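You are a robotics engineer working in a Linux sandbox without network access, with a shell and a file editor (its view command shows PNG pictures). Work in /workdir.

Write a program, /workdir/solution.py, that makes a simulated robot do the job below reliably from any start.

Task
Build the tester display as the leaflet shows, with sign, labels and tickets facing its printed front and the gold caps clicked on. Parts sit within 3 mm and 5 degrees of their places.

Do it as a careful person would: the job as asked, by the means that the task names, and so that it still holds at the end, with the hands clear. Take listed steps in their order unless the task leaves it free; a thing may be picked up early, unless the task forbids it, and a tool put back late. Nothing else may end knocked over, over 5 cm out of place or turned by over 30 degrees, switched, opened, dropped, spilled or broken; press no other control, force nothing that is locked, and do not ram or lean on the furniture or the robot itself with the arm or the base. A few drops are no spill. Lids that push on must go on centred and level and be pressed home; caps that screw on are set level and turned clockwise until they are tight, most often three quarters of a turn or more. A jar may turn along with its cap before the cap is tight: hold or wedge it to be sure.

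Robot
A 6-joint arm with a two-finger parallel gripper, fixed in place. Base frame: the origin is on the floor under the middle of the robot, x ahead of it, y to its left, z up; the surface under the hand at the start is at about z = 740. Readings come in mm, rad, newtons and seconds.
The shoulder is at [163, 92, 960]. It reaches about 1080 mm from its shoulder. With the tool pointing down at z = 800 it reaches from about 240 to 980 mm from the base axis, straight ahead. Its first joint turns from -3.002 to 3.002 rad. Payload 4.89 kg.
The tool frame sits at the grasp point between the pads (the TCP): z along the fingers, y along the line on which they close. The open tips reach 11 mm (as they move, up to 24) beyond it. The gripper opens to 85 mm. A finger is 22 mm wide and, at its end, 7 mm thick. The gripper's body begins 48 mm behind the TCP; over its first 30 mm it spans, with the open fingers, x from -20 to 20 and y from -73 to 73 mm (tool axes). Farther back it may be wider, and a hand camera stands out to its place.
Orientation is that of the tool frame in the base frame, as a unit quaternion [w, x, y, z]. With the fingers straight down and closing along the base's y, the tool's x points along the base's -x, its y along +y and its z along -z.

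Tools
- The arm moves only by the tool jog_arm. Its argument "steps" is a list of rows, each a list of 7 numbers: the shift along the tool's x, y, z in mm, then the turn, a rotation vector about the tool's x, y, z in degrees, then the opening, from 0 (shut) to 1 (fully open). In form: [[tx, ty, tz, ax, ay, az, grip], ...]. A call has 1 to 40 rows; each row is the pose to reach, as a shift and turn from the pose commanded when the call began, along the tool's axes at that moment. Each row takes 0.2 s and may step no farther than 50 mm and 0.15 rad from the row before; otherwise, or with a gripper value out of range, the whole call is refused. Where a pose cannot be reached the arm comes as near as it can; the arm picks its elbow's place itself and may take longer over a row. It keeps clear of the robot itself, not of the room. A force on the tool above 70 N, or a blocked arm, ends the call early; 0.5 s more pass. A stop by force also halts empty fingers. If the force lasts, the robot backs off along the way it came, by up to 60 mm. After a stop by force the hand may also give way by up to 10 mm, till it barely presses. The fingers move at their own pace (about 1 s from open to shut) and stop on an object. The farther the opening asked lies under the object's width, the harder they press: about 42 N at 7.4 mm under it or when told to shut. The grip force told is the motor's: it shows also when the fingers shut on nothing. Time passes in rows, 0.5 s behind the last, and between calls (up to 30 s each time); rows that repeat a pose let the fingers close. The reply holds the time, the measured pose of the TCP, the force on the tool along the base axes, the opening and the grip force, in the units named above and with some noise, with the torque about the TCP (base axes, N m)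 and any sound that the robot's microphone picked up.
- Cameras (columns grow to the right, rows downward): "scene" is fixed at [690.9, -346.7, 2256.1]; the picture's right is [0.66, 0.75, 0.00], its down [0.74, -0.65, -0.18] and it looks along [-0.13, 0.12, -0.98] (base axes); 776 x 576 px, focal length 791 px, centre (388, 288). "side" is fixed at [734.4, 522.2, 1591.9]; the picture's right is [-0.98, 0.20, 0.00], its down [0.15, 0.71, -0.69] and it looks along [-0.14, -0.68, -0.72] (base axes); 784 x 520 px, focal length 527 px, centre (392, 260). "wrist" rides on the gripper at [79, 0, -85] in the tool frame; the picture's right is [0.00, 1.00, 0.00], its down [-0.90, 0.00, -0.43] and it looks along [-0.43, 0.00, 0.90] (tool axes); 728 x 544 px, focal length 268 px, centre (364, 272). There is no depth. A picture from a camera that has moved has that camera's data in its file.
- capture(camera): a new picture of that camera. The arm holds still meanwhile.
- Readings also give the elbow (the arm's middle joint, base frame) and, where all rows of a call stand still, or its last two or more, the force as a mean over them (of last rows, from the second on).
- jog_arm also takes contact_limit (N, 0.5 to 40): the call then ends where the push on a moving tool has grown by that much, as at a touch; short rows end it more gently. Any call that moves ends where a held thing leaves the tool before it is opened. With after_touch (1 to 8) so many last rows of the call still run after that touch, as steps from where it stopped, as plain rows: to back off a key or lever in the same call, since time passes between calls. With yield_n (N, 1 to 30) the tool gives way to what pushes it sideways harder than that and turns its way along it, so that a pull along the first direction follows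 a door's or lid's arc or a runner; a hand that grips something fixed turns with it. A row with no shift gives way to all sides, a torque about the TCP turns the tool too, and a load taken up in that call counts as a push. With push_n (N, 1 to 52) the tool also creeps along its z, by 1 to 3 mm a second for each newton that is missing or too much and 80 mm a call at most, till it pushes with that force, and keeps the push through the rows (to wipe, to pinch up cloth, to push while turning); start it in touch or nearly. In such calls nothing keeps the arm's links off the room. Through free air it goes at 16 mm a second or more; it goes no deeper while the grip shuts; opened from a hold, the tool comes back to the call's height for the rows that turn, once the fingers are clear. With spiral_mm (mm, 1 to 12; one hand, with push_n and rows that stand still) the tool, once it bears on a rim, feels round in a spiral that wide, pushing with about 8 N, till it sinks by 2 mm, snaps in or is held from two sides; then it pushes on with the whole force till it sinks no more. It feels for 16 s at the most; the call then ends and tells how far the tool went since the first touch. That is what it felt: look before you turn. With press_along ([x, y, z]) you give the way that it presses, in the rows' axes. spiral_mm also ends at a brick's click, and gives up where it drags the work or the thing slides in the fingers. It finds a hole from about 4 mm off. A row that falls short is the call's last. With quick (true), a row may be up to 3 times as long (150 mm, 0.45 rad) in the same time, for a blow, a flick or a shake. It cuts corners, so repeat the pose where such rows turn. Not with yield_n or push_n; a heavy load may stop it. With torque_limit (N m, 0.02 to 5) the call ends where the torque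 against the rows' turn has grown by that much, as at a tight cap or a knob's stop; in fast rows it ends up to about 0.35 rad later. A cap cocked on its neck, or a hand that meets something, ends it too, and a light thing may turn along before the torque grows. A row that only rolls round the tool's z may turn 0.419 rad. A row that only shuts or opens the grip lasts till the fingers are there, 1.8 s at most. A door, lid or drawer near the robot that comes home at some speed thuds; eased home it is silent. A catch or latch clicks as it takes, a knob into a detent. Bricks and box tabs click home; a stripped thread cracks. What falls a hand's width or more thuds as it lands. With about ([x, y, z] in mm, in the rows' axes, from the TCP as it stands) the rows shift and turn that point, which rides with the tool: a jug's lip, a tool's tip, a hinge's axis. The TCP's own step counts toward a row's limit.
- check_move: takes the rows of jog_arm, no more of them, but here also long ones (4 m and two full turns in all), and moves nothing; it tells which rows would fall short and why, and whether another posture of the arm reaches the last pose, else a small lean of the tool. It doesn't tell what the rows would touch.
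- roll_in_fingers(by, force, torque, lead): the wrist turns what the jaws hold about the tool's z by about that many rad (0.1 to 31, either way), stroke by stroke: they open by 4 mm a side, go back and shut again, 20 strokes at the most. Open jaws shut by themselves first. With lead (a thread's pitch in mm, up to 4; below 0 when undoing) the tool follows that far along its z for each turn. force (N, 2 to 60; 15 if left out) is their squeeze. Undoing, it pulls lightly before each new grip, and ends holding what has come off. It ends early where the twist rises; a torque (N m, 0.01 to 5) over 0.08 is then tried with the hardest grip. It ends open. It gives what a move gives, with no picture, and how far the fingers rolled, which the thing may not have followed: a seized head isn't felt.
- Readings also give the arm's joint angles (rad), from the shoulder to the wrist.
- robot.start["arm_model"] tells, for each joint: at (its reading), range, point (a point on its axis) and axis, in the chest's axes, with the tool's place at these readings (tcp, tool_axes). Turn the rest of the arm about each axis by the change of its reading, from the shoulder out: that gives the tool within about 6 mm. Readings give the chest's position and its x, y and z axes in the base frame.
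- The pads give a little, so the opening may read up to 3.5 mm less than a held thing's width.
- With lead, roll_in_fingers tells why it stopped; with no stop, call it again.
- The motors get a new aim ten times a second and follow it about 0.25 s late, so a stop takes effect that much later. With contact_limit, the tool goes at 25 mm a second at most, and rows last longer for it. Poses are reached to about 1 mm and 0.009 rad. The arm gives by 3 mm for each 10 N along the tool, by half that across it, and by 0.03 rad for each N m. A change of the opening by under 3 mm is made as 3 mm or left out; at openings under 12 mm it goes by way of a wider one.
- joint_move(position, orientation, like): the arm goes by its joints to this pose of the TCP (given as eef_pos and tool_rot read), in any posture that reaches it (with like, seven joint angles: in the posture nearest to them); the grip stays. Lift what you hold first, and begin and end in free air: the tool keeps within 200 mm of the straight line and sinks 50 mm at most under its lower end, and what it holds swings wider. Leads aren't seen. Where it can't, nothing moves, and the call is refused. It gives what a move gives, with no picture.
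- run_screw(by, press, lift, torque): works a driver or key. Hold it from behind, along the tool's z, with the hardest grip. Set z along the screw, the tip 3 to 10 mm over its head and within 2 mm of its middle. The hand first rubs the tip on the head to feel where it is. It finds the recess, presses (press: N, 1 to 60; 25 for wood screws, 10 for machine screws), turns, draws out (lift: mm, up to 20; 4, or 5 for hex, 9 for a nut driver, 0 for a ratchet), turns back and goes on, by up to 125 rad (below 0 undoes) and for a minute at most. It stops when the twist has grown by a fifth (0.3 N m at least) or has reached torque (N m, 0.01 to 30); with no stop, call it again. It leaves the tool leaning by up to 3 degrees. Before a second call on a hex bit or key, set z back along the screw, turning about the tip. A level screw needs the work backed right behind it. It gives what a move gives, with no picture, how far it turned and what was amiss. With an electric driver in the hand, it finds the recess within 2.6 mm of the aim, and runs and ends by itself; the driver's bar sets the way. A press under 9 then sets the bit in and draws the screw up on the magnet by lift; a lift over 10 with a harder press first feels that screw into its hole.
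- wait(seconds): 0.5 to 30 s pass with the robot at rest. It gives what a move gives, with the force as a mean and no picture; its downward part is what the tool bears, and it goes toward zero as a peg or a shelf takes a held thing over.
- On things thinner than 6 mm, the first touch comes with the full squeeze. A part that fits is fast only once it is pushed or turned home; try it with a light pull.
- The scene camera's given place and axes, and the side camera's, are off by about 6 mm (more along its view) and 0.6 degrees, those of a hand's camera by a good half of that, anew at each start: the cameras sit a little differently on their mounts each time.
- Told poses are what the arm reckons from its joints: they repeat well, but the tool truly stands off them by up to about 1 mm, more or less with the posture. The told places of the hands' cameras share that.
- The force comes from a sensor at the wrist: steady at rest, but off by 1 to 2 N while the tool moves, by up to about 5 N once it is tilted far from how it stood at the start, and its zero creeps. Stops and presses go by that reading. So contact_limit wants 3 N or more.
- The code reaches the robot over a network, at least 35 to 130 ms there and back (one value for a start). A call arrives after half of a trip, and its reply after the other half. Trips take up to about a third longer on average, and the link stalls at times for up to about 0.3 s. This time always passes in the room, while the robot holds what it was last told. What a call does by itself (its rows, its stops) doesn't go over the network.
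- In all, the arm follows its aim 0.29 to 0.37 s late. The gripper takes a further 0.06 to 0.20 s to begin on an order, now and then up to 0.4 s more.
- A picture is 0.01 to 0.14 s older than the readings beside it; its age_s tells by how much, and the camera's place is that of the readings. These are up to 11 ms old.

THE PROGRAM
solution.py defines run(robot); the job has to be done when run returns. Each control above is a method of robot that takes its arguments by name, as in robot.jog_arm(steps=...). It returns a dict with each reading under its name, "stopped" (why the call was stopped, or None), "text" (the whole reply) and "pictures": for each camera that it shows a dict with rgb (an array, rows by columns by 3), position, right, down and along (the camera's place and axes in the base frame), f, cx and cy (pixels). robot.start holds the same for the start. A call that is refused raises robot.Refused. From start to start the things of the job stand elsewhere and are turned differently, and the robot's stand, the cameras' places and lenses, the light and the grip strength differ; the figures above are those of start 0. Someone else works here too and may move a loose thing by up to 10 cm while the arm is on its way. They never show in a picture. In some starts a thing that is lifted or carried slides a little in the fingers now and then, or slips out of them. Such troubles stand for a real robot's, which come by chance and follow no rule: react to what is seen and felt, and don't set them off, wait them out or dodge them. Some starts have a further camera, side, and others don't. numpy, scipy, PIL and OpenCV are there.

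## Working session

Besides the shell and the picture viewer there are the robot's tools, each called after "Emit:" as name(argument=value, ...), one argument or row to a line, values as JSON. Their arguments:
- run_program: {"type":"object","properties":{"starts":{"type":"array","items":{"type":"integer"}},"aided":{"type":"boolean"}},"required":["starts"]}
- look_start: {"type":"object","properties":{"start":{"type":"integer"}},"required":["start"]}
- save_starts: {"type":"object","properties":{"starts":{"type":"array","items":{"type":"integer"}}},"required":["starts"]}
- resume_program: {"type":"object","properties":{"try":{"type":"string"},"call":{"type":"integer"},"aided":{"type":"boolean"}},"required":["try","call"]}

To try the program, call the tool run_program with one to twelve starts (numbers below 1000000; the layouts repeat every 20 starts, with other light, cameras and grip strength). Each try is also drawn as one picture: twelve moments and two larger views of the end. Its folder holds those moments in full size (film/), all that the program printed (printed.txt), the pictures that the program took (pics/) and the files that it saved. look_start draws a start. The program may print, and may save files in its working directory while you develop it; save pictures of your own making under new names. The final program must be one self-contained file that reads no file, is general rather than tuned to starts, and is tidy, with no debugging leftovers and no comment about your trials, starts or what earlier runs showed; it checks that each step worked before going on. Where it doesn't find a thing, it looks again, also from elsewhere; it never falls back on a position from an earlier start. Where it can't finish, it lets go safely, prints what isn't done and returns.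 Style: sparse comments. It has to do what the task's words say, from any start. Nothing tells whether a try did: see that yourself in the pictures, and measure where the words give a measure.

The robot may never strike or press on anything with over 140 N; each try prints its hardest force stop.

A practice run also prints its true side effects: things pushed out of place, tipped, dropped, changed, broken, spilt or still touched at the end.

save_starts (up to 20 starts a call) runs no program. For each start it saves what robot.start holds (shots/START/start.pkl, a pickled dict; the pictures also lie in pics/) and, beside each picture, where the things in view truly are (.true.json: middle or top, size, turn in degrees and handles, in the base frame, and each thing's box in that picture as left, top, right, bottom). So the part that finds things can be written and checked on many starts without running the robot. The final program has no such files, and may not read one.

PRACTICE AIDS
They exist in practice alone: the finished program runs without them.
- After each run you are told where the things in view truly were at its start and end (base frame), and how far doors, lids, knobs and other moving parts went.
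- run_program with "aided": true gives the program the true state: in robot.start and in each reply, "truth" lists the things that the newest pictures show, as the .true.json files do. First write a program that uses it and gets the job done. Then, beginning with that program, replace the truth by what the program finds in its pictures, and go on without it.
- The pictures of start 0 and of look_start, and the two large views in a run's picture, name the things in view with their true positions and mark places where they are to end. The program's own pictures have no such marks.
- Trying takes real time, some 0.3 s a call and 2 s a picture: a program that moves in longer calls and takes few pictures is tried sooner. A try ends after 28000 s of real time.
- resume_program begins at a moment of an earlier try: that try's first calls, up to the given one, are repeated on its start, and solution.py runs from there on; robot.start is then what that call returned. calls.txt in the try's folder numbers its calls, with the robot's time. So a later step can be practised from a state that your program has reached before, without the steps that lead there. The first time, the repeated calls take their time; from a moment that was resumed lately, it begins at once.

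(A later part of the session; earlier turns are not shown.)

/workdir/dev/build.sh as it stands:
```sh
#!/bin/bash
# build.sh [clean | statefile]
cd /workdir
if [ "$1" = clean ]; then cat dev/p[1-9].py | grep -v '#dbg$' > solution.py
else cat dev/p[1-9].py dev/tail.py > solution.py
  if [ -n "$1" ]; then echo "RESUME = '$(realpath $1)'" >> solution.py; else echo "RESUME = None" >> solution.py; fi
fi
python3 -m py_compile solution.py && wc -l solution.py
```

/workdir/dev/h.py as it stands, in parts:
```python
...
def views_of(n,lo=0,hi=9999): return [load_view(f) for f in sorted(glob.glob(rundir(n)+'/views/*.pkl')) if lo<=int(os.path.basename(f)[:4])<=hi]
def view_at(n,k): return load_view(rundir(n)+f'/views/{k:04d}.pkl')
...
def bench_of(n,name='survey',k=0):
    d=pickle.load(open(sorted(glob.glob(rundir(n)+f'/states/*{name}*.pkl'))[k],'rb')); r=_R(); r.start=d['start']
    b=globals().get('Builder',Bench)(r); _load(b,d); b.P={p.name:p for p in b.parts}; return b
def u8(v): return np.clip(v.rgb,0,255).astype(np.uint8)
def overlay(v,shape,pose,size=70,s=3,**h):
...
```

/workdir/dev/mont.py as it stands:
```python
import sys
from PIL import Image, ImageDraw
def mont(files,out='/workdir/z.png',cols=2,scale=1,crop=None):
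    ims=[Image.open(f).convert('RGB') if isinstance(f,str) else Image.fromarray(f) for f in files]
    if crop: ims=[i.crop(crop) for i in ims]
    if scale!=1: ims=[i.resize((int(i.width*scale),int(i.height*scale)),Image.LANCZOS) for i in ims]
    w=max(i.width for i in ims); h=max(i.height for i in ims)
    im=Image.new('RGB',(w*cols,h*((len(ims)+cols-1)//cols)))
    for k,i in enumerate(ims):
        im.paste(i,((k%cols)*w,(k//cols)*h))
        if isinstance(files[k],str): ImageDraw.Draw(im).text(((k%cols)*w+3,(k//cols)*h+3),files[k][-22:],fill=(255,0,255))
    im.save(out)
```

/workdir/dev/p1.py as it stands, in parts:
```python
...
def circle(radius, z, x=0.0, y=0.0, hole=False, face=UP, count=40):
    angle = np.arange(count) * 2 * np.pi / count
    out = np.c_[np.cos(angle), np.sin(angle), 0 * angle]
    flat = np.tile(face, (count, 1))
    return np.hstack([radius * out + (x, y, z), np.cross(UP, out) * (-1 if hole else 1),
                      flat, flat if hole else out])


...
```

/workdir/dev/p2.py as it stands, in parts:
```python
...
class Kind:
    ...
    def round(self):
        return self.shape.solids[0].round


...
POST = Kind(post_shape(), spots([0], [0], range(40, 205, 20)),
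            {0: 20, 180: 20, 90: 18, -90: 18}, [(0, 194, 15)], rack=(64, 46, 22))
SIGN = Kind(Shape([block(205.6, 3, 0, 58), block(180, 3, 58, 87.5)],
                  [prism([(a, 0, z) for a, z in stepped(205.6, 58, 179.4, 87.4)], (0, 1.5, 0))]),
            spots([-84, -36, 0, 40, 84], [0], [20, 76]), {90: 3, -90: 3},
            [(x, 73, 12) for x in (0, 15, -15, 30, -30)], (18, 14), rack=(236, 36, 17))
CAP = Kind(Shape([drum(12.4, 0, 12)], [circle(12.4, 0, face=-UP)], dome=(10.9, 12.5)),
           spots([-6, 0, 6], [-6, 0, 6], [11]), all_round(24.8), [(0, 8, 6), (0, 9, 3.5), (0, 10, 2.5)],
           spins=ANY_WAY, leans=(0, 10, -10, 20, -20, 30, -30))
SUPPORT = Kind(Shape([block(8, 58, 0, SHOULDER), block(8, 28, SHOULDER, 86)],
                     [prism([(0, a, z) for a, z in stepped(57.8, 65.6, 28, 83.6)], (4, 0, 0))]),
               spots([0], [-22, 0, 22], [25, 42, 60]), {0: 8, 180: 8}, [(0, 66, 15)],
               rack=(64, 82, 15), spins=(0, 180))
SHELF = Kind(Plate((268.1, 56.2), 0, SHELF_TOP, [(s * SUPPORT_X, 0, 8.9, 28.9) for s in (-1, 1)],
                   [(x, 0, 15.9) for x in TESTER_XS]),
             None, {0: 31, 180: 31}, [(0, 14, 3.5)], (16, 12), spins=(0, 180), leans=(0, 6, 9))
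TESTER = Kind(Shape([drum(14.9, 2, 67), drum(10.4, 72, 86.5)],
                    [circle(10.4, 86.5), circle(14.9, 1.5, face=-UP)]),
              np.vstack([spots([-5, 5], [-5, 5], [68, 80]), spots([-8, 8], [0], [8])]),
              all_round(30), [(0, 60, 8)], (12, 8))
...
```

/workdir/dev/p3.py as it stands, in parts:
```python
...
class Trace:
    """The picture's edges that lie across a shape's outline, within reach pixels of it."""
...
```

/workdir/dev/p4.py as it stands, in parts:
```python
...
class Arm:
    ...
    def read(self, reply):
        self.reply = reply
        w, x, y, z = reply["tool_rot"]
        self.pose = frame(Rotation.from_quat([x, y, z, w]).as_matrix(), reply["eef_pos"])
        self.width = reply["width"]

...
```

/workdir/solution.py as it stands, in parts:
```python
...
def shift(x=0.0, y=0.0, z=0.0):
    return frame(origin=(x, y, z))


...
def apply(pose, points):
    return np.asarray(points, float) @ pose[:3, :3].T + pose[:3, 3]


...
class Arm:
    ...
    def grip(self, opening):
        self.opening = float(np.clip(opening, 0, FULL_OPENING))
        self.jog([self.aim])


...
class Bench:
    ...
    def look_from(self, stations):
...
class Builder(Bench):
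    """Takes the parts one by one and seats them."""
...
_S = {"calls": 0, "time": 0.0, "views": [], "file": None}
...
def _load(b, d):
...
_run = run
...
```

```bash
cd /workdir; grep '^1' runs/010_start0/dbg.txt | sed -n '/plan left post/,$p' | cut -d' ' -f2,5- | sed 's/  */ /g' | cut -c1-190 | head -230
```

```text
#30 plan left post [0 0 0 0] 0.00
#34 hover [ 0.14 0.19 -0.36 -0. -0. -0.85] 0.94
#34 groove 0.00
#34 facing [ 0.14 0.19 -0.36 -0. -0. -0.85]
#38 gripped 20.10 [0.00 0.20 0.00] [-0.12 0.17 0.21 -0.03 -0.36 0.19]
#41 in hand [-1.97 -0.39 -1.98 -0.18 0.65 -0.12] 0.93
#41 groove 0.00
#41 in hand facing 0.00
#41 base [-0.03 0. 0.06 0. -0. 0.01] 1.00
#46 descent [0 0] True 19.42 [0.60 -0.40 -1.00] [0.02 0.00 0.01] None [ -0.11 0.37 -19.42 0.09 -0.21 -0.01]
#52 descent [0.80 0.00] True 3.52 [1.10 0.50 0.20] [0.05 -0.05 0.03] None [ 0.35 0.51 -3.53 -0.12 -0.12 -0.01]
#53 push 8 True 3.52 [1.10 0.50 0.00] 
#54 push 20 True 3.52 [0.40 0.40 0.60] 
#55 eased 3.52 [0.70 0.00 -0.30]
#57 left [0.27 0.32 3.52 0.12 0.12 0.01]
#58 seen [ 0.12 0.13 3.33 -0.24 -0.01 -0.02] 0.96
#59 plan right post [90 0 0 0] 0.90
#61 hover [-0.53 -0.61 -0.42 -0. -0. -0.5 ] 0.93
#61 groove 0.86
#61 facing [-0.53 -0.61 -0.42 -0. -0. -0.5 ]
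#65 gripped 18.00 [0.20 0.20 -0.20] [ 0.14 -0.01 -0.14 0.07 -0.47 0.02]
#69 in hand [-2.07 -0.5 -1.74 -0.16 0.34 -0.11] 0.97
#69 groove 1.67
#69 in hand facing -0.00
#69 base [ 0.11 0.25 0.08 -0. -0. 0. ] 1.00
#74 descent [0 0] True 2.67 [-0.40 -0.10 0.40] [0.07 0.01 0.01] None [-0.34 0.02 -2.67 -0.07 0.12 -0.3 ]
#75 push 8 True 2.67 [0.00 0.00 0.40] 
#76 push 20 True 2.67 [-0.50 -0.20 1.00] 
#77 eased 2.67 [-0.50 -0.10 0.30]
#79 left [ 0.03 -0.57 2.67 -0.17 -0.08 0.3 ]
#80 seen [-0.1 -0.26 2.25 -0.06 0.17 0.33] 0.99
#81 plan sign [90 0 0 0] 0.00
#85 hover [-5.98 2.35 0.13 0.97 0. -0.03] 0.84
#85 facing [-5.98 2.35 0.13 0.97 0. -0.03]
#85 plan sign [90 0 0 0] 0.00
#87 hover [ 0.16 1.26 0.13 0.69 -0. 0.02] 0.90
#87 facing [ 0.16 1.26 0.13 0.69 -0. 0.02]
#92 gripped 3.30 [-4.50 4.00 0.70] [ 0.33 1.86 0.32 -0.94 -0. -0.15]
#95 in hand [ 2.21 -0.34 -1.62 -0.1 1.08 -0.08] 0.89
#95 in hand facing 0.00
#95 base [-0.02 -0.23 0.84 -0. -0. -0.02] 0.95
#95 host left post [ 0.28 0.12 3.52 -0.09 0.11 -0.04] 1.00
#95 host right post [ 0.03 -0.59 2.61 0.05 0.18 0.19] 0.83
#97 descent [0 0] False -12.37 [0.80 0.60 3.20] [-0.26 0.26 0.04] None [-2.01 -0.35 12.41 0.03 0.77 -0.2 ]
#98 push 8 False -34.07 [0.50 0.90 0.50] 
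#99 push 20 False -53.87 [1.20 1.80 0.60] 
#100 eased -53.77 [1.00 1.50 0.20]
#102 left [ -3.28 0.47 -50.69 -0.11 -0.21 0.18]
#103 seen [ -3.28 0.43 -50.68 -0.03 -0.22 0.39] 0.50
#104 plan left cap [0 0 0 0] 0.00
#107 hover [ 0.07 0.07 0.06 0. -0. -0. ] 0.68
#107 facing [ 0.07 0.07 0.06 0. -0. -0. ]
#114 gripped 24.90 [0.00 0.30 0.00] [-0.38 0.34 -0.29 0.03 0.36 -0.11]
#117 in hand [-0.28 -0.29 0.99 0.05 -0.23 -0. ] 0.97
#117 in hand facing 0.00
#117 base [-0.28 0.08 -0.87 -0. 0. 0. ] 0.94
#117 host left post [ 0.3 0.05 3.48 -0.25 -0.02 -0.05] 0.97
#121 descent [0 0] True -1.36 [0.00 0.50 0.90] [-0.07 -0.06 0.03] None [ 0.16 0.02 1.36 -0.03 0.17 0.32]
#122 push 8 True -1.36 [-0.20 0.20 0.60] 
#123 push 20 True -2.66 [-0.40 0.00 1.10] 
#124 push 35 False -4.96 [-1.20 0.10 33.10] 
#125 eased -4.96 [-0.10 -0.50 15.50]
#127 left [ 0.02 2.1 -1.48 0.72 0.27 -0.32]
#128 seen [ 0.09 2.1 -1.15 0.7 0.28 -0.32] 0.88
#129 plan right cap [0 0 0 0] 0.01
#131 hover [ 0.28 -0.12 -0.04 0. 0. 0. ] 0.70
#131 facing [ 0.28 -0.12 -0.04 0. 0. 0. ]
#138 gripped 24.90 [0.00 0.30 0.40] [-0.37 0.4 -0.64 -0.11 0.04 0.14]
#141 in hand [-0.55 -0.33 0.71 0.06 -0.23 -0. ] 0.97
#141 in hand facing -0.00
#141 base [ 0.23 0.24 -0.07 -0. -0. 0. ] 0.98
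#141 host right post [ 0.8 -0.55 2.68 -2.19 -1.82 -0.12] 0.70
#143 descent [0 0] True 8.11 [0.20 0.50 1.00] [-0.08 0.00 0.02] None [-0.37 -0.01 -8.11 -0.05 -0.19 0.11]
#146 descent [0.80 0.00] True 8.31 [-0.20 0.20 0.90] [-0.04 -0.04 0.03] None [-0.01 -0.13 -8.31 -0.06 0.07 -0.4 ]
#152 descent [0.40 0.69] True 8.11 [-0.10 0.30 1.30] [-0.04 -0.04 0.01] None [-0.31 -0.39 -8.11 -0.06 0.07 -0.4 ]
#158 descent [-0.40 0.69] True 7.91 [0.00 0.00 1.60] [0.00 -0.01 0.01] None [ 0.04 -0.41 -7.91 -0.06 0.07 0.11]
#161 descent [-0.80 0.00] True 8.21 [0.10 0.40 1.40] [-0.05 -0.01 0.02] None [ 0.34 -0.1 -8.21 -0.06 0.07 0.11]
#164 descent [-0.40 -0.69] True 8.21 [-0.10 0.60 1.00] [-0.08 -0.01 0.01] None [ 0.21 0.15 -8.21 -0.06 0.07 0.11]
#167 descent [0.40 -0.69] True 8.11 [0.20 0.20 1.20] [-0.05 0.01 0.02] None [ 0.28 -0.25 -8.11 -0.06 0.07 0.11]
#171 descent [1.60 0.00] True 8.11 [0.00 0.20 0.80] [-0.03 -0.02 0.03] None [-0.3 -0.04 -8.11 -0.06 0.07 0.11]
#177 descent [1.29 0.94] True 7.91 [0.10 0.00 1.30] [-0.02 0.01 0.01] None [ 0.57 0.58 -7.91 0.55 0.06 -0.4 ]
#181 descent [0.49 1.52] True 8.01 [0.00 0.20 1.10] [-0.04 -0.01 0.01] None [-0.05 -0.15 -8.01 -0.05 -0.19 0.06]
#184 descent [-0.49 1.52] True 7.91 [-0.10 0.20 1.20] [-0.05 -0.02 0.02] None [-0.26 -0.22 -7.91 -0.05 -0.19 0.06]
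#187 descent [-1.29 0.94] True 7.71 [-0.20 0.20 1.40] [-0.04 -0.04 0.02] None [-0.06 0.04 -7.71 -0.05 -0.19 0.06]
#193 descent [-1.60 0.00] True 7.81 [0.10 0.40 1.00] [-0.07 0.00 0.02] None [-0.08 -0.34 -7.81 -0.08 0.32 -0.04]
#196 descent [-1.29 -0.94] True 7.61 [0.10 -0.30 1.20] [0.03 0.01 0.00] None [ 0.03 -0.39 -7.61 -0.08 0.32 -0.04]
#202 descent [-0.49 -1.52] True 7.41 [-0.30 0.20 0.20] [-0.05 -0.05 0.03] None [-0.05 0.34 -7.41 -0.2 -0.25 -0.04]
#205 descent [0.49 -1.52] True 7.51 [0.20 0.00 0.50] [-0.02 0.01 0.01] None [-0.48 -0.51 -7.51 -0.2 -0.25 -0.04]
#211 descent [1.29 -0.94] True 7.31 [0.10 0.00 1.50] [0.00 0.00 0.01] None [ 0.31 0.22 -7.31 0.3 0.04 0.07]
#214 descent [2.50 0.00] True 7.51 [0.10 -0.20 1.30] [0.02 -0.02 0.03] None [-0.16 -0.27 -7.51 0.3 0.04 0.07]
#218 descent [2.17 1.25] True 7.41 [-0.10 0.50 1.40] [-0.08 -0.03 0.04] None [ 0.03 -0.67 -7.41 0.3 0.04 0.07]
#221 descent [1.25 2.17] True 7.31 [-0.30 0.70 1.00] [-0.10 -0.07 0.02] None [-0.33 -0.17 -7.31 -0.28 0.15 0.06]
#224 descent [0.00 2.50] True 7.31 [-0.30 0.20 1.50] [-0.04 -0.06 0.00] None [ 0.15 0.42 -7.31 -0.28 0.16 -0.04]
#228 descent [-1.25 2.17] True 7.21 [-0.20 0.30 1.20] [-0.04 -0.04 0.03] None [-0.18 0.16 -7.21 0.3 0.04 0.11]
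#232 descent [-2.17 1.25] True 7.31 [-0.20 0.20 1.30] [-0.04 -0.05 0.01] None [-0.18 0.02 -7.31 0.3 0.04 0.11]
#238 descent [-2.50 0.00] True -0.69 [-0.20 0.50 1.10] [-0.07 -0.06 0.02] None [-0.19 -0.04 0.69 -0.21 0.01 -0.04]
#239 push 8 True -0.69 [-0.30 0.50 1.70] 
#240 push 20 True -3.09 [-0.30 0.50 1.20] 
#241 push 35 True -2.89 [-0.70 -0.30 3.70] 
#242 eased -2.89 [-0.30 -0.10 1.00]
#244 left [ 3.37 -7.77 -0.48 0.13 -0.1 0.3 ]
#245 seen [ 3.38 -7.92 -0.7 0.14 -0.11 0.3 ] 0.21
#246 plan left support [0 15 0 0] 1.88
#249 hover [ 0.54 0.21 0.1 -0. 0. -0.64] 0.93
#249 facing [ 0.54 0.21 0.1 -0. 0. -0.64]
#256 gripped 8.10 [0.20 0.40 0.80] [-0.21 0.26 -0.41 -0.16 -0.1 0.05]
#259 in hand [ 0.52 -0.37 -1.03 -0.25 -0.45 -0.24] 0.93
#259 in hand facing -0.00
#259 base [ 0.11 -0.17 0.07 0. -0. 0.03] 0.83
#264 descent [0 0] True -1.05 [0.80 0.20 1.00] [-0.08 0.03 0.01] None [-0.23 0.14 1.15 0.13 0.09 -0. ]
#265 push 8 True -1.05 [0.60 -0.10 1.30] 
#266 push 20 True -1.15 [-0.10 0.40 2.40] 
#267 eased -1.05 [1.90 1.80 0.90]
#269 left [-0.24 0.34 -1.05 0.08 0.3 0.17]
#270 seen [-0.31 0.38 -1.08 0.31 0.12 0.06] 1.00
#271 plan right support [0 20 0 0] 2.50
#273 hover [ 0.32 0.43 -0.03 -0. 0. -0.44] 0.68
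#273 facing [ 0.32 0.43 -0.03 -0. 0. -0.44]
#280 gripped 8.10 [0.30 -0.40 0.70] [ 0.18 -0.04 -0.3 -0.32 0.05 -0.06]
#283 in hand [ 0.14 -0.33 -0.75 -0.09 -0.72 -0.27] 0.78
#283 in hand facing -0.00
#283 base [-0.09 0.3 -0.11 -0. -0. -0.03] 0.81
#286 descent [0 0] True -1.41 [1.00 0.30 1.70] [-0.11 -0.06 0.03] None [ 0.24 0.1 1.41 0.14 -0.13 -0. ]
#287 push 8 True -1.51 [0.60 0.30 1.50] 
#288 push 20 True -1.41 [0.50 -0.10 2.00] 
#289 eased -1.41 [1.00 -0.70 1.70]
#291 left [-0.05 0.28 -1.4 0.19 0.02 -0.02]
#292 seen [ 0.02 0.25 -1.41 0.77 0.08 0.07] 0.96
#293 plan shelf [0 9 0 0] 1.13
#296 hover [ 0.16 0.13 -0.11 -0. -0. 0.02] 0.97
#296 facing [ 0.16 0.13 -0.11 -0. -0. 0.02]
#304 gripped 30.90 [0.00 1.90 1.00] [-0.77 -0.07 -0.77 0.16 0.27 -0.25]
#307 in hand [-0.5 -0.47 -0.27 -0.13 -0.31 0.06] 0.90
#307 in hand facing 0.00
#307 base [ 0.17 -0.38 -0.23 -0. 0. 0.02] 0.98
#307 host left support [-0.22 0.33 -1.12 0.41 0.55 0.1 ] 0.86
#307 host right support [ 0.06 0.04 -1.34 0.41 0.08 0.12] 0.90
#309 descent [0 0] True -0.45 [0.00 -0.10 0.50] [0.00 -0.03 0.02] None [-0.61 -0.4 0.55 0.13 0.01 0.23]
#310 push 8 True -0.45 [0.00 0.00 0.90] 
#311 push 20 True -0.45 [0.00 0.10 1.70] 
#312 eased -0.45 [-0.10 0.10 0.80]
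#314 left [ 0.53 0.39 -1.69 -0.12 -0.14 -0.32]
#315 seen [ 0.52 0.37 -1.95 -0.08 -0.02 -0.28] 0.85
#316 plan pink tester [-10 0 0 0] 0.70
#318 hover [-0.17 0.02 0.13 0. 0. -0. ] 0.96
#318 facing [-0.17 0.02 0.13 0. 0. -2. ]
#322 gripped 29.70 [-0.50 0.50 0.30] [-0.26 -0.09 -0.68 -0.1 0.05 0.05]
#325 in hand [-0.3 -0.58 -0.13 -0.13 0.06 -0. ] 0.90
#325 in hand facing 2.00
#325 base [-0.06 -0.05 0.4 -0. -0. -0.02] 0.93
#325 host shelf [ 0.64 0.14 -2.09 -0.12 -0.07 -0.25] 0.99
#328 descent [0 0] True 0.66 [-0.20 0.20 1.20] [-0.03 -0.06 0.03] None [ 0.02 0.04 -0.66 0.08 -0.05 -0.09]
#329 push 8 True 0.66 [0.10 -0.20 1.10] 
#330 push 20 True 0.56 [-0.10 -0.20 1.40] 
#331 eased 0.56 [-0.10 -0.10 1.00]
#333 left [ 0.51 1.57 -1.63 0.15 -0.05 0.09]
#334 seen [ 0.77 1.45 -1.54 0.21 -0.03 0.09] 0.88
#335 plan teal tester [-10 0 0 0] 1.37
#338 hover [-0.15 0.08 0.06 0. -0. -0. ] 0.95
#338 facing [-0.15 0.08 0.06 0. -0. -1. ]
#344 gripped 29.70 [-0.30 0.40 0.90] [ 0.05 0.11 0.36 -0.23 -0.12 0.16]
#345 Traceback (most recent call last):
```

View /workdir/runs/010_start0/film.png

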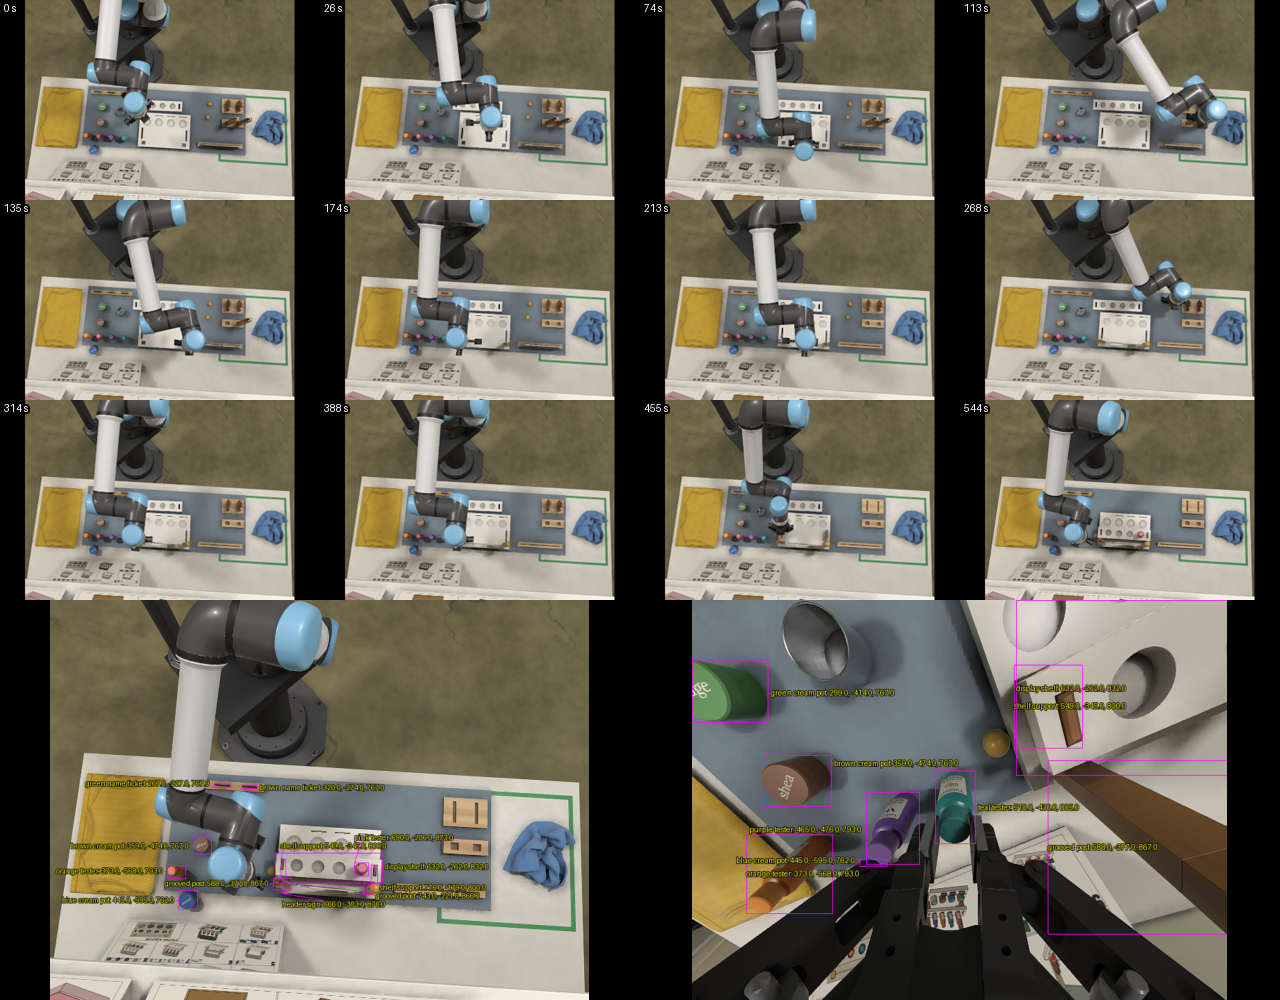

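```bash
cd /workdir; grep -i -n 'click\|sound\|thud\|heard' runs/010_start0/texts.txt | head; ls runs/010_start0/states | head -30 | tr '\n' ' '; cat > dev/t6.py <<'E'
exec(open('dev/h.py').read())
o=[]
b=bench_of(10,'inspected_left_post'); v=view_at(10,41); o.append(overlay(v,POST.shape,v.tool@b.hold,80,3))
b=bench_of(10,'inspected_left_support'); v=view_at(10,259); o.append(overlay(v,SUPPORT.shape,v.tool@b.hold,80,3))
b=bench_of(10,'inspected_left_cap'); v=view_at(10,117); o.append(overlay(v,CAP.shape,v.tool@b.hold,80,3))
b=bench_of(10,'before_sign'); v=view_at(10,85); o.append(overlay(v,SIGN.shape,b.P['sign'].pose,240,1))
b=bench_of(10,'inspected_sign'); v=view_at(10,95); o.append(overlay(v,SIGN.shape,v.tool@b.hold,240,1))
v=view_at(10,103); o.append(u8(v)[:480,124:604])
mont(o,'z.png',cols=3)
E
python3 dev/t6.py
```

```text
1188:heard: snap
2625:heard: thud
0030_before_left_post.pkl 0041_inspected_left_post.pkl 0059_before_right_post.pkl 0069_inspected_right_post.pkl 0081_before_sign.pkl 0095_inspected_sign.pkl 0104_before_left_cap.pkl 0117_inspected_left_cap.pkl 0129_before_right_cap.pkl 0141_inspected_right_cap.pkl 0246_before_left_support.pkl 0259_inspected_left_support.pkl 0271_before_right_support.pkl 0283_inspected_right_support.pkl 0293_before_shelf.pkl 0307_inspected_shelf.pkl 0316_before_pink_tester.pkl 0325_inspected_pink_tester.pkl 0335_before_teal_tester.pkl 
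```

View /workdir/z.png

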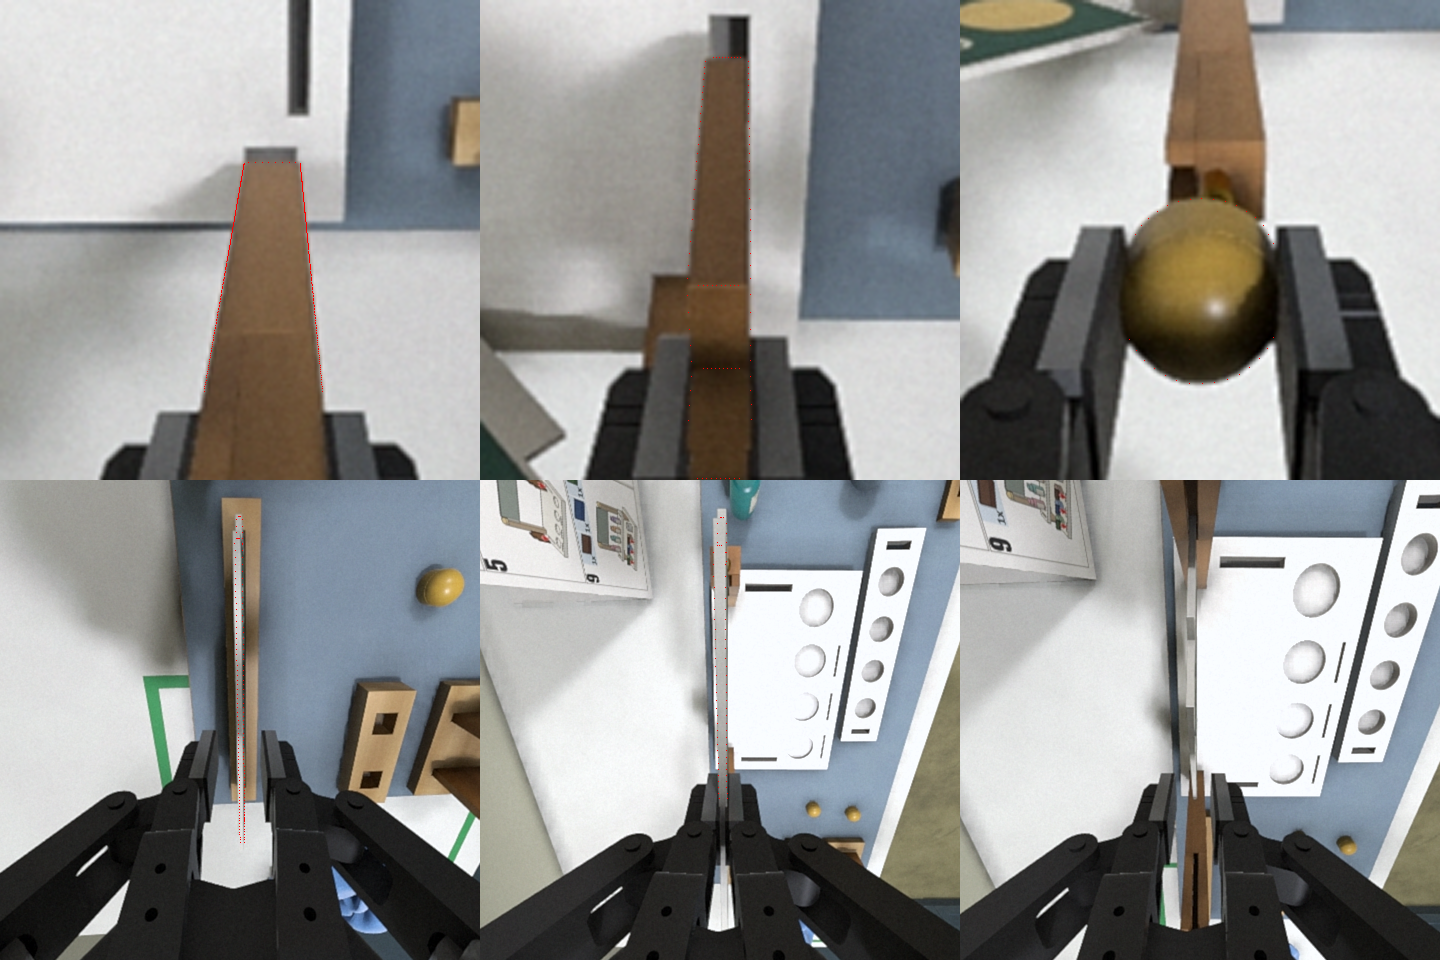

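```bash
cd /workdir; sed -n 1172,1190p runs/010_start0/texts.txt | cut -c1-200; sed -n '100,106p' runs/010_start0/calls.txt; cat > dev/exp.sh <<'E'
#!/bin/bash
# exp.sh statefile <<< body  : builds a throw-away experiment that starts from a saved state
cd /workdir; dev/build.sh $1 >/dev/null
{ echo "def _run(robot):"; echo "    b = Builder(robot); _load(b, _S['resume']); P = {p.name: p for p in b.parts}; arm = b.arm"; sed 's/^/    /'; } >> solution.py
python3 -m py_compile solution.py
E
chmod +x dev/exp.sh
dev/exp.sh runs/010_start0/states/0104_before_left_cap.pkl <<'E'
arm.grip(85)
B=b.base
P['sign'].pose=B@shift(0,71,57)
for pt,d,yaw,lean in (((0,71,110),230,0,50),((-100,71,130),150,20,50),((100,71,130),150,-20,50),((-107,71,190),110,60,30),((107,71,190),110,-60,30),((107,71,190),100,0,0)):
    b.look_from([(apply(B,pt),d,yaw,lean)])
E
```

```text
joints allow a turn about the tool's z of: [2.618, -3.316]
chest position: [-0.1, -0.1, 960.1]
chest axes: [[1.0, 0.0, 0.0], [0.0, 1.0, 0.0], [0.0, 0.0, 1.0]]
stopped in row 4: the force on the tool changed by as much as was asked; the commanded pose now lies on the row's line, as far along as the tool got
#123 time: 254.1
eef_pos: [744.1, -222.6, 992.1]
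tool_rot: [-0.002, 0.386, 0.922, 0.003]
force: [-0.4, 0.0, 1.1]
moment: [0.05, 0.05, 0.01]
width: 24.9
grip_force: 34.3
joint angles: [-0.503, 0.559, 0.0, 1.232, 1.787, 1.566, 0.29]
elbow: [261.0, -102.9, 1320.0]
joints allow a turn about the tool's z of: [2.618, -3.316]
chest position: [-0.1, -0.1, 960.1]
chest axes: [[1.0, 0.0, 0.0], [0.0, 1.0, 0.0], [0.0, 0.0, 1.0]]
heard: snap
stopped in row 8: the force on the tool changed by as much as was asked; the commanded pose now lies on the row's line, as far along as the tool got
#124 time: 256.8
100 219.2 s jog_arm
101 220.5 s jog_arm
102 222.6 s jog_arm
103 222.7 s capture
104 223.6 s jog_arm
105 225.1 s jog_arm
106 231.9 s jog_arm
```

Emit:
resume_program(
  try="010_start0",
  call=104,
)

```text
start 0: the program ran to its end; ended at 251 s after 13 calls; force stops 0; side effects: none; picture: runs/011_start0/film.png
truly, at the start (base frame, mm): shelf support middle [786.0, 143.0, 796.0], turned -135.0 degrees; grooved post middle [853.0, 76.0, 862.0], turned -135.0 degrees; shelf support middle [744.0, 100.0, 796.0], turned -135.0 degrees; grooved post middle [811.0, 33.0, 862.0], turned -135.0 degrees; display shelf middle [491.0, -184.0, 758.0], turned -134.0 degrees; header sign middle [873.0, -78.0, 797.0], turned -135.0 degrees; pink tester middle [419.0, -522.0, 793.0], turned -127.0 degrees; teal tester middle [511.0, -430.0, 793.0], turned -147.0 degrees; orange tester middle [373.0, -568.0, 793.0], turned -120.0 degrees; purple tester middle [465.0, -476.0, 793.0], turned -141.0 degrees; green cream pot middle [299.0, -414.0, 767.0], turned 32.0 degrees; green name ticket middle [267.0, -327.0, 767.0], turned -135.0 degrees; blue cream pot middle [444.0, -594.0, 762.0], turned 81.0 degrees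; blue name ticket middle [214.0, -380.0, 767.0], turned -135.0 degrees; brown cream pot middle [359.0, -474.0, 767.0], turned 76.0 degrees; brown name ticket middle [320.0, -274.0, 767.0], turned -135.0 degrees
truly, at the end (base frame, mm): shelf support middle [786.0, 143.0, 796.0], turned -135.0 degrees; grooved post middle [588.0, -377.0, 867.0], turned 45.0 degrees; shelf support middle [744.0, 100.0, 796.0], turned -135.0 degrees; grooved post middle [743.0, -221.0, 866.0], turned -135.0 degrees; display shelf middle [491.0, -184.0, 758.0], turned -134.0 degrees; header sign middle [663.0, -303.0, 877.0], turned -135.0 degrees; pink tester middle [419.0, -522.0, 793.0], turned -127.0 degrees; teal tester middle [511.0, -430.0, 793.0], turned -147.0 degrees; orange tester middle [373.0, -568.0, 793.0], turned -120.0 degrees; purple tester middle [465.0, -476.0, 793.0], turned -141.0 degrees; green cream pot middle [299.0, -414.0, 767.0], turned 32.0 degrees; green name ticket middle [267.0, -327.0, 767.0], turned -135.0 degrees; blue cream pot middle [444.0, -594.0, 762.0], turned 81.0 degrees; blue name ticket middle [214.0, -380.0, 767.0], turned -135.0 degrees; brown cream pot middle [359.0, -474.0, 767.0], turned 76.0 degrees; brown name ticket middle [320.0, -274.0, 767.0], turned -135.0 degrees
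```

```bash
cd /workdir; python3 - <<'E'
exec(open('dev/h.py').read())
V=views_of(11); print(len(V))
mont([u8(v)[20:420,114:614] for v in V],'z.png',cols=3,scale=1)
E
```

```text
6
```

View /workdir/z.png

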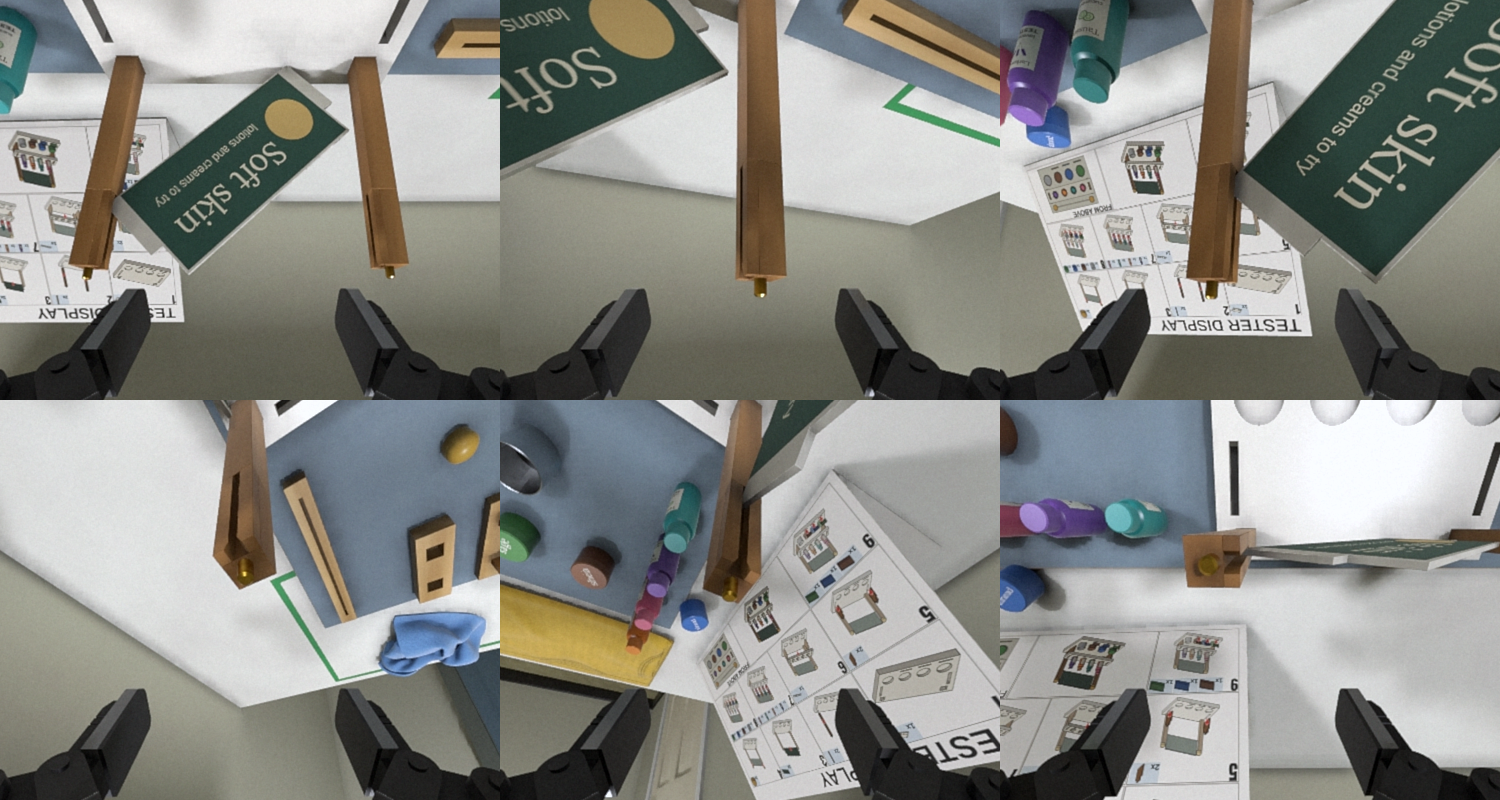

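```bash
cd /workdir; grep -A14 '^#34[45] ' runs/010_start0/texts.txt | grep -v 'chest\|joint\|elbow' | cut -c1-150; cat > dev/t6.py <<'E'
exec(open('dev/h.py').read())
def crop(v,shape,pose,c,size,s):
    t=Trace(v,shape,pose,1); o=np.array(c)-size
    a=cv2.resize(u8(v)[o[1]:o[1]+2*size,o[0]:o[0]+2*size],None,fx=s,fy=s,interpolation=cv2.INTER_CUBIC)
    a=np.uint8(255*(a/255)**.6)
    for p in ((t.pixels-o+.5)*s-.5).round().astype(int): cv2.circle(a,tuple(map(int,p)),1,(255,0,0),-1)
    return a
if __name__=='__main__':
  o=[]
  for nm,k,K in(('left_post',41,POST),('right_post',69,POST),('left_support',259,SUPPORT)):
    b=bench_of(10,'inspected_'+nm); v=view_at(10,k); o.append(crop(v,K.shape,v.tool@b.hold,(364,370),60,4))
  b=bench_of(10,'before_left_post'); v=view_at(10,34); o.append(crop(v,POST.shape,b.P['left post'].pose,(364,305),40,6))
  b=bench_of(10,'inspected_pink'); v=view_at(10,325); o.append(crop(v,TESTER.shape,v.tool@b.hold,(364,340),120,2))
  b=bench_of(10,'inspected_shelf'); v=view_at(10,307); o.append(crop(v,SHELF.shape,v.tool@b.hold,(364,300),240,1))
  mont(o,'z.png',cols=3)
E
python3 dev/t6.py
```

```text
#344 time: 541.8
eef_pos: [509.8, -429.9, 824.3]
tool_rot: [0.002, 0.582, 0.813, 0.001]
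force: [-0.3, 0.4, 0.9]
mean force: [-0.3, 0.46, 0.61]
moment: [-0.05, -0.02, 0.02]
width: 29.7
grip_force: 33.3
#345 time: 543.6
eef_pos: [509.8, -429.6, 867.9]
tool_rot: [0.002, 0.582, 0.813, 0.001]
force: [0.0, 0.4, -0.4]
moment: [-0.05, 0.0, 0.0]
width: 20.7
grip_force: 0.8
stopped in row 7: the held thing left the tool; the commanded pose is now the measured one
```

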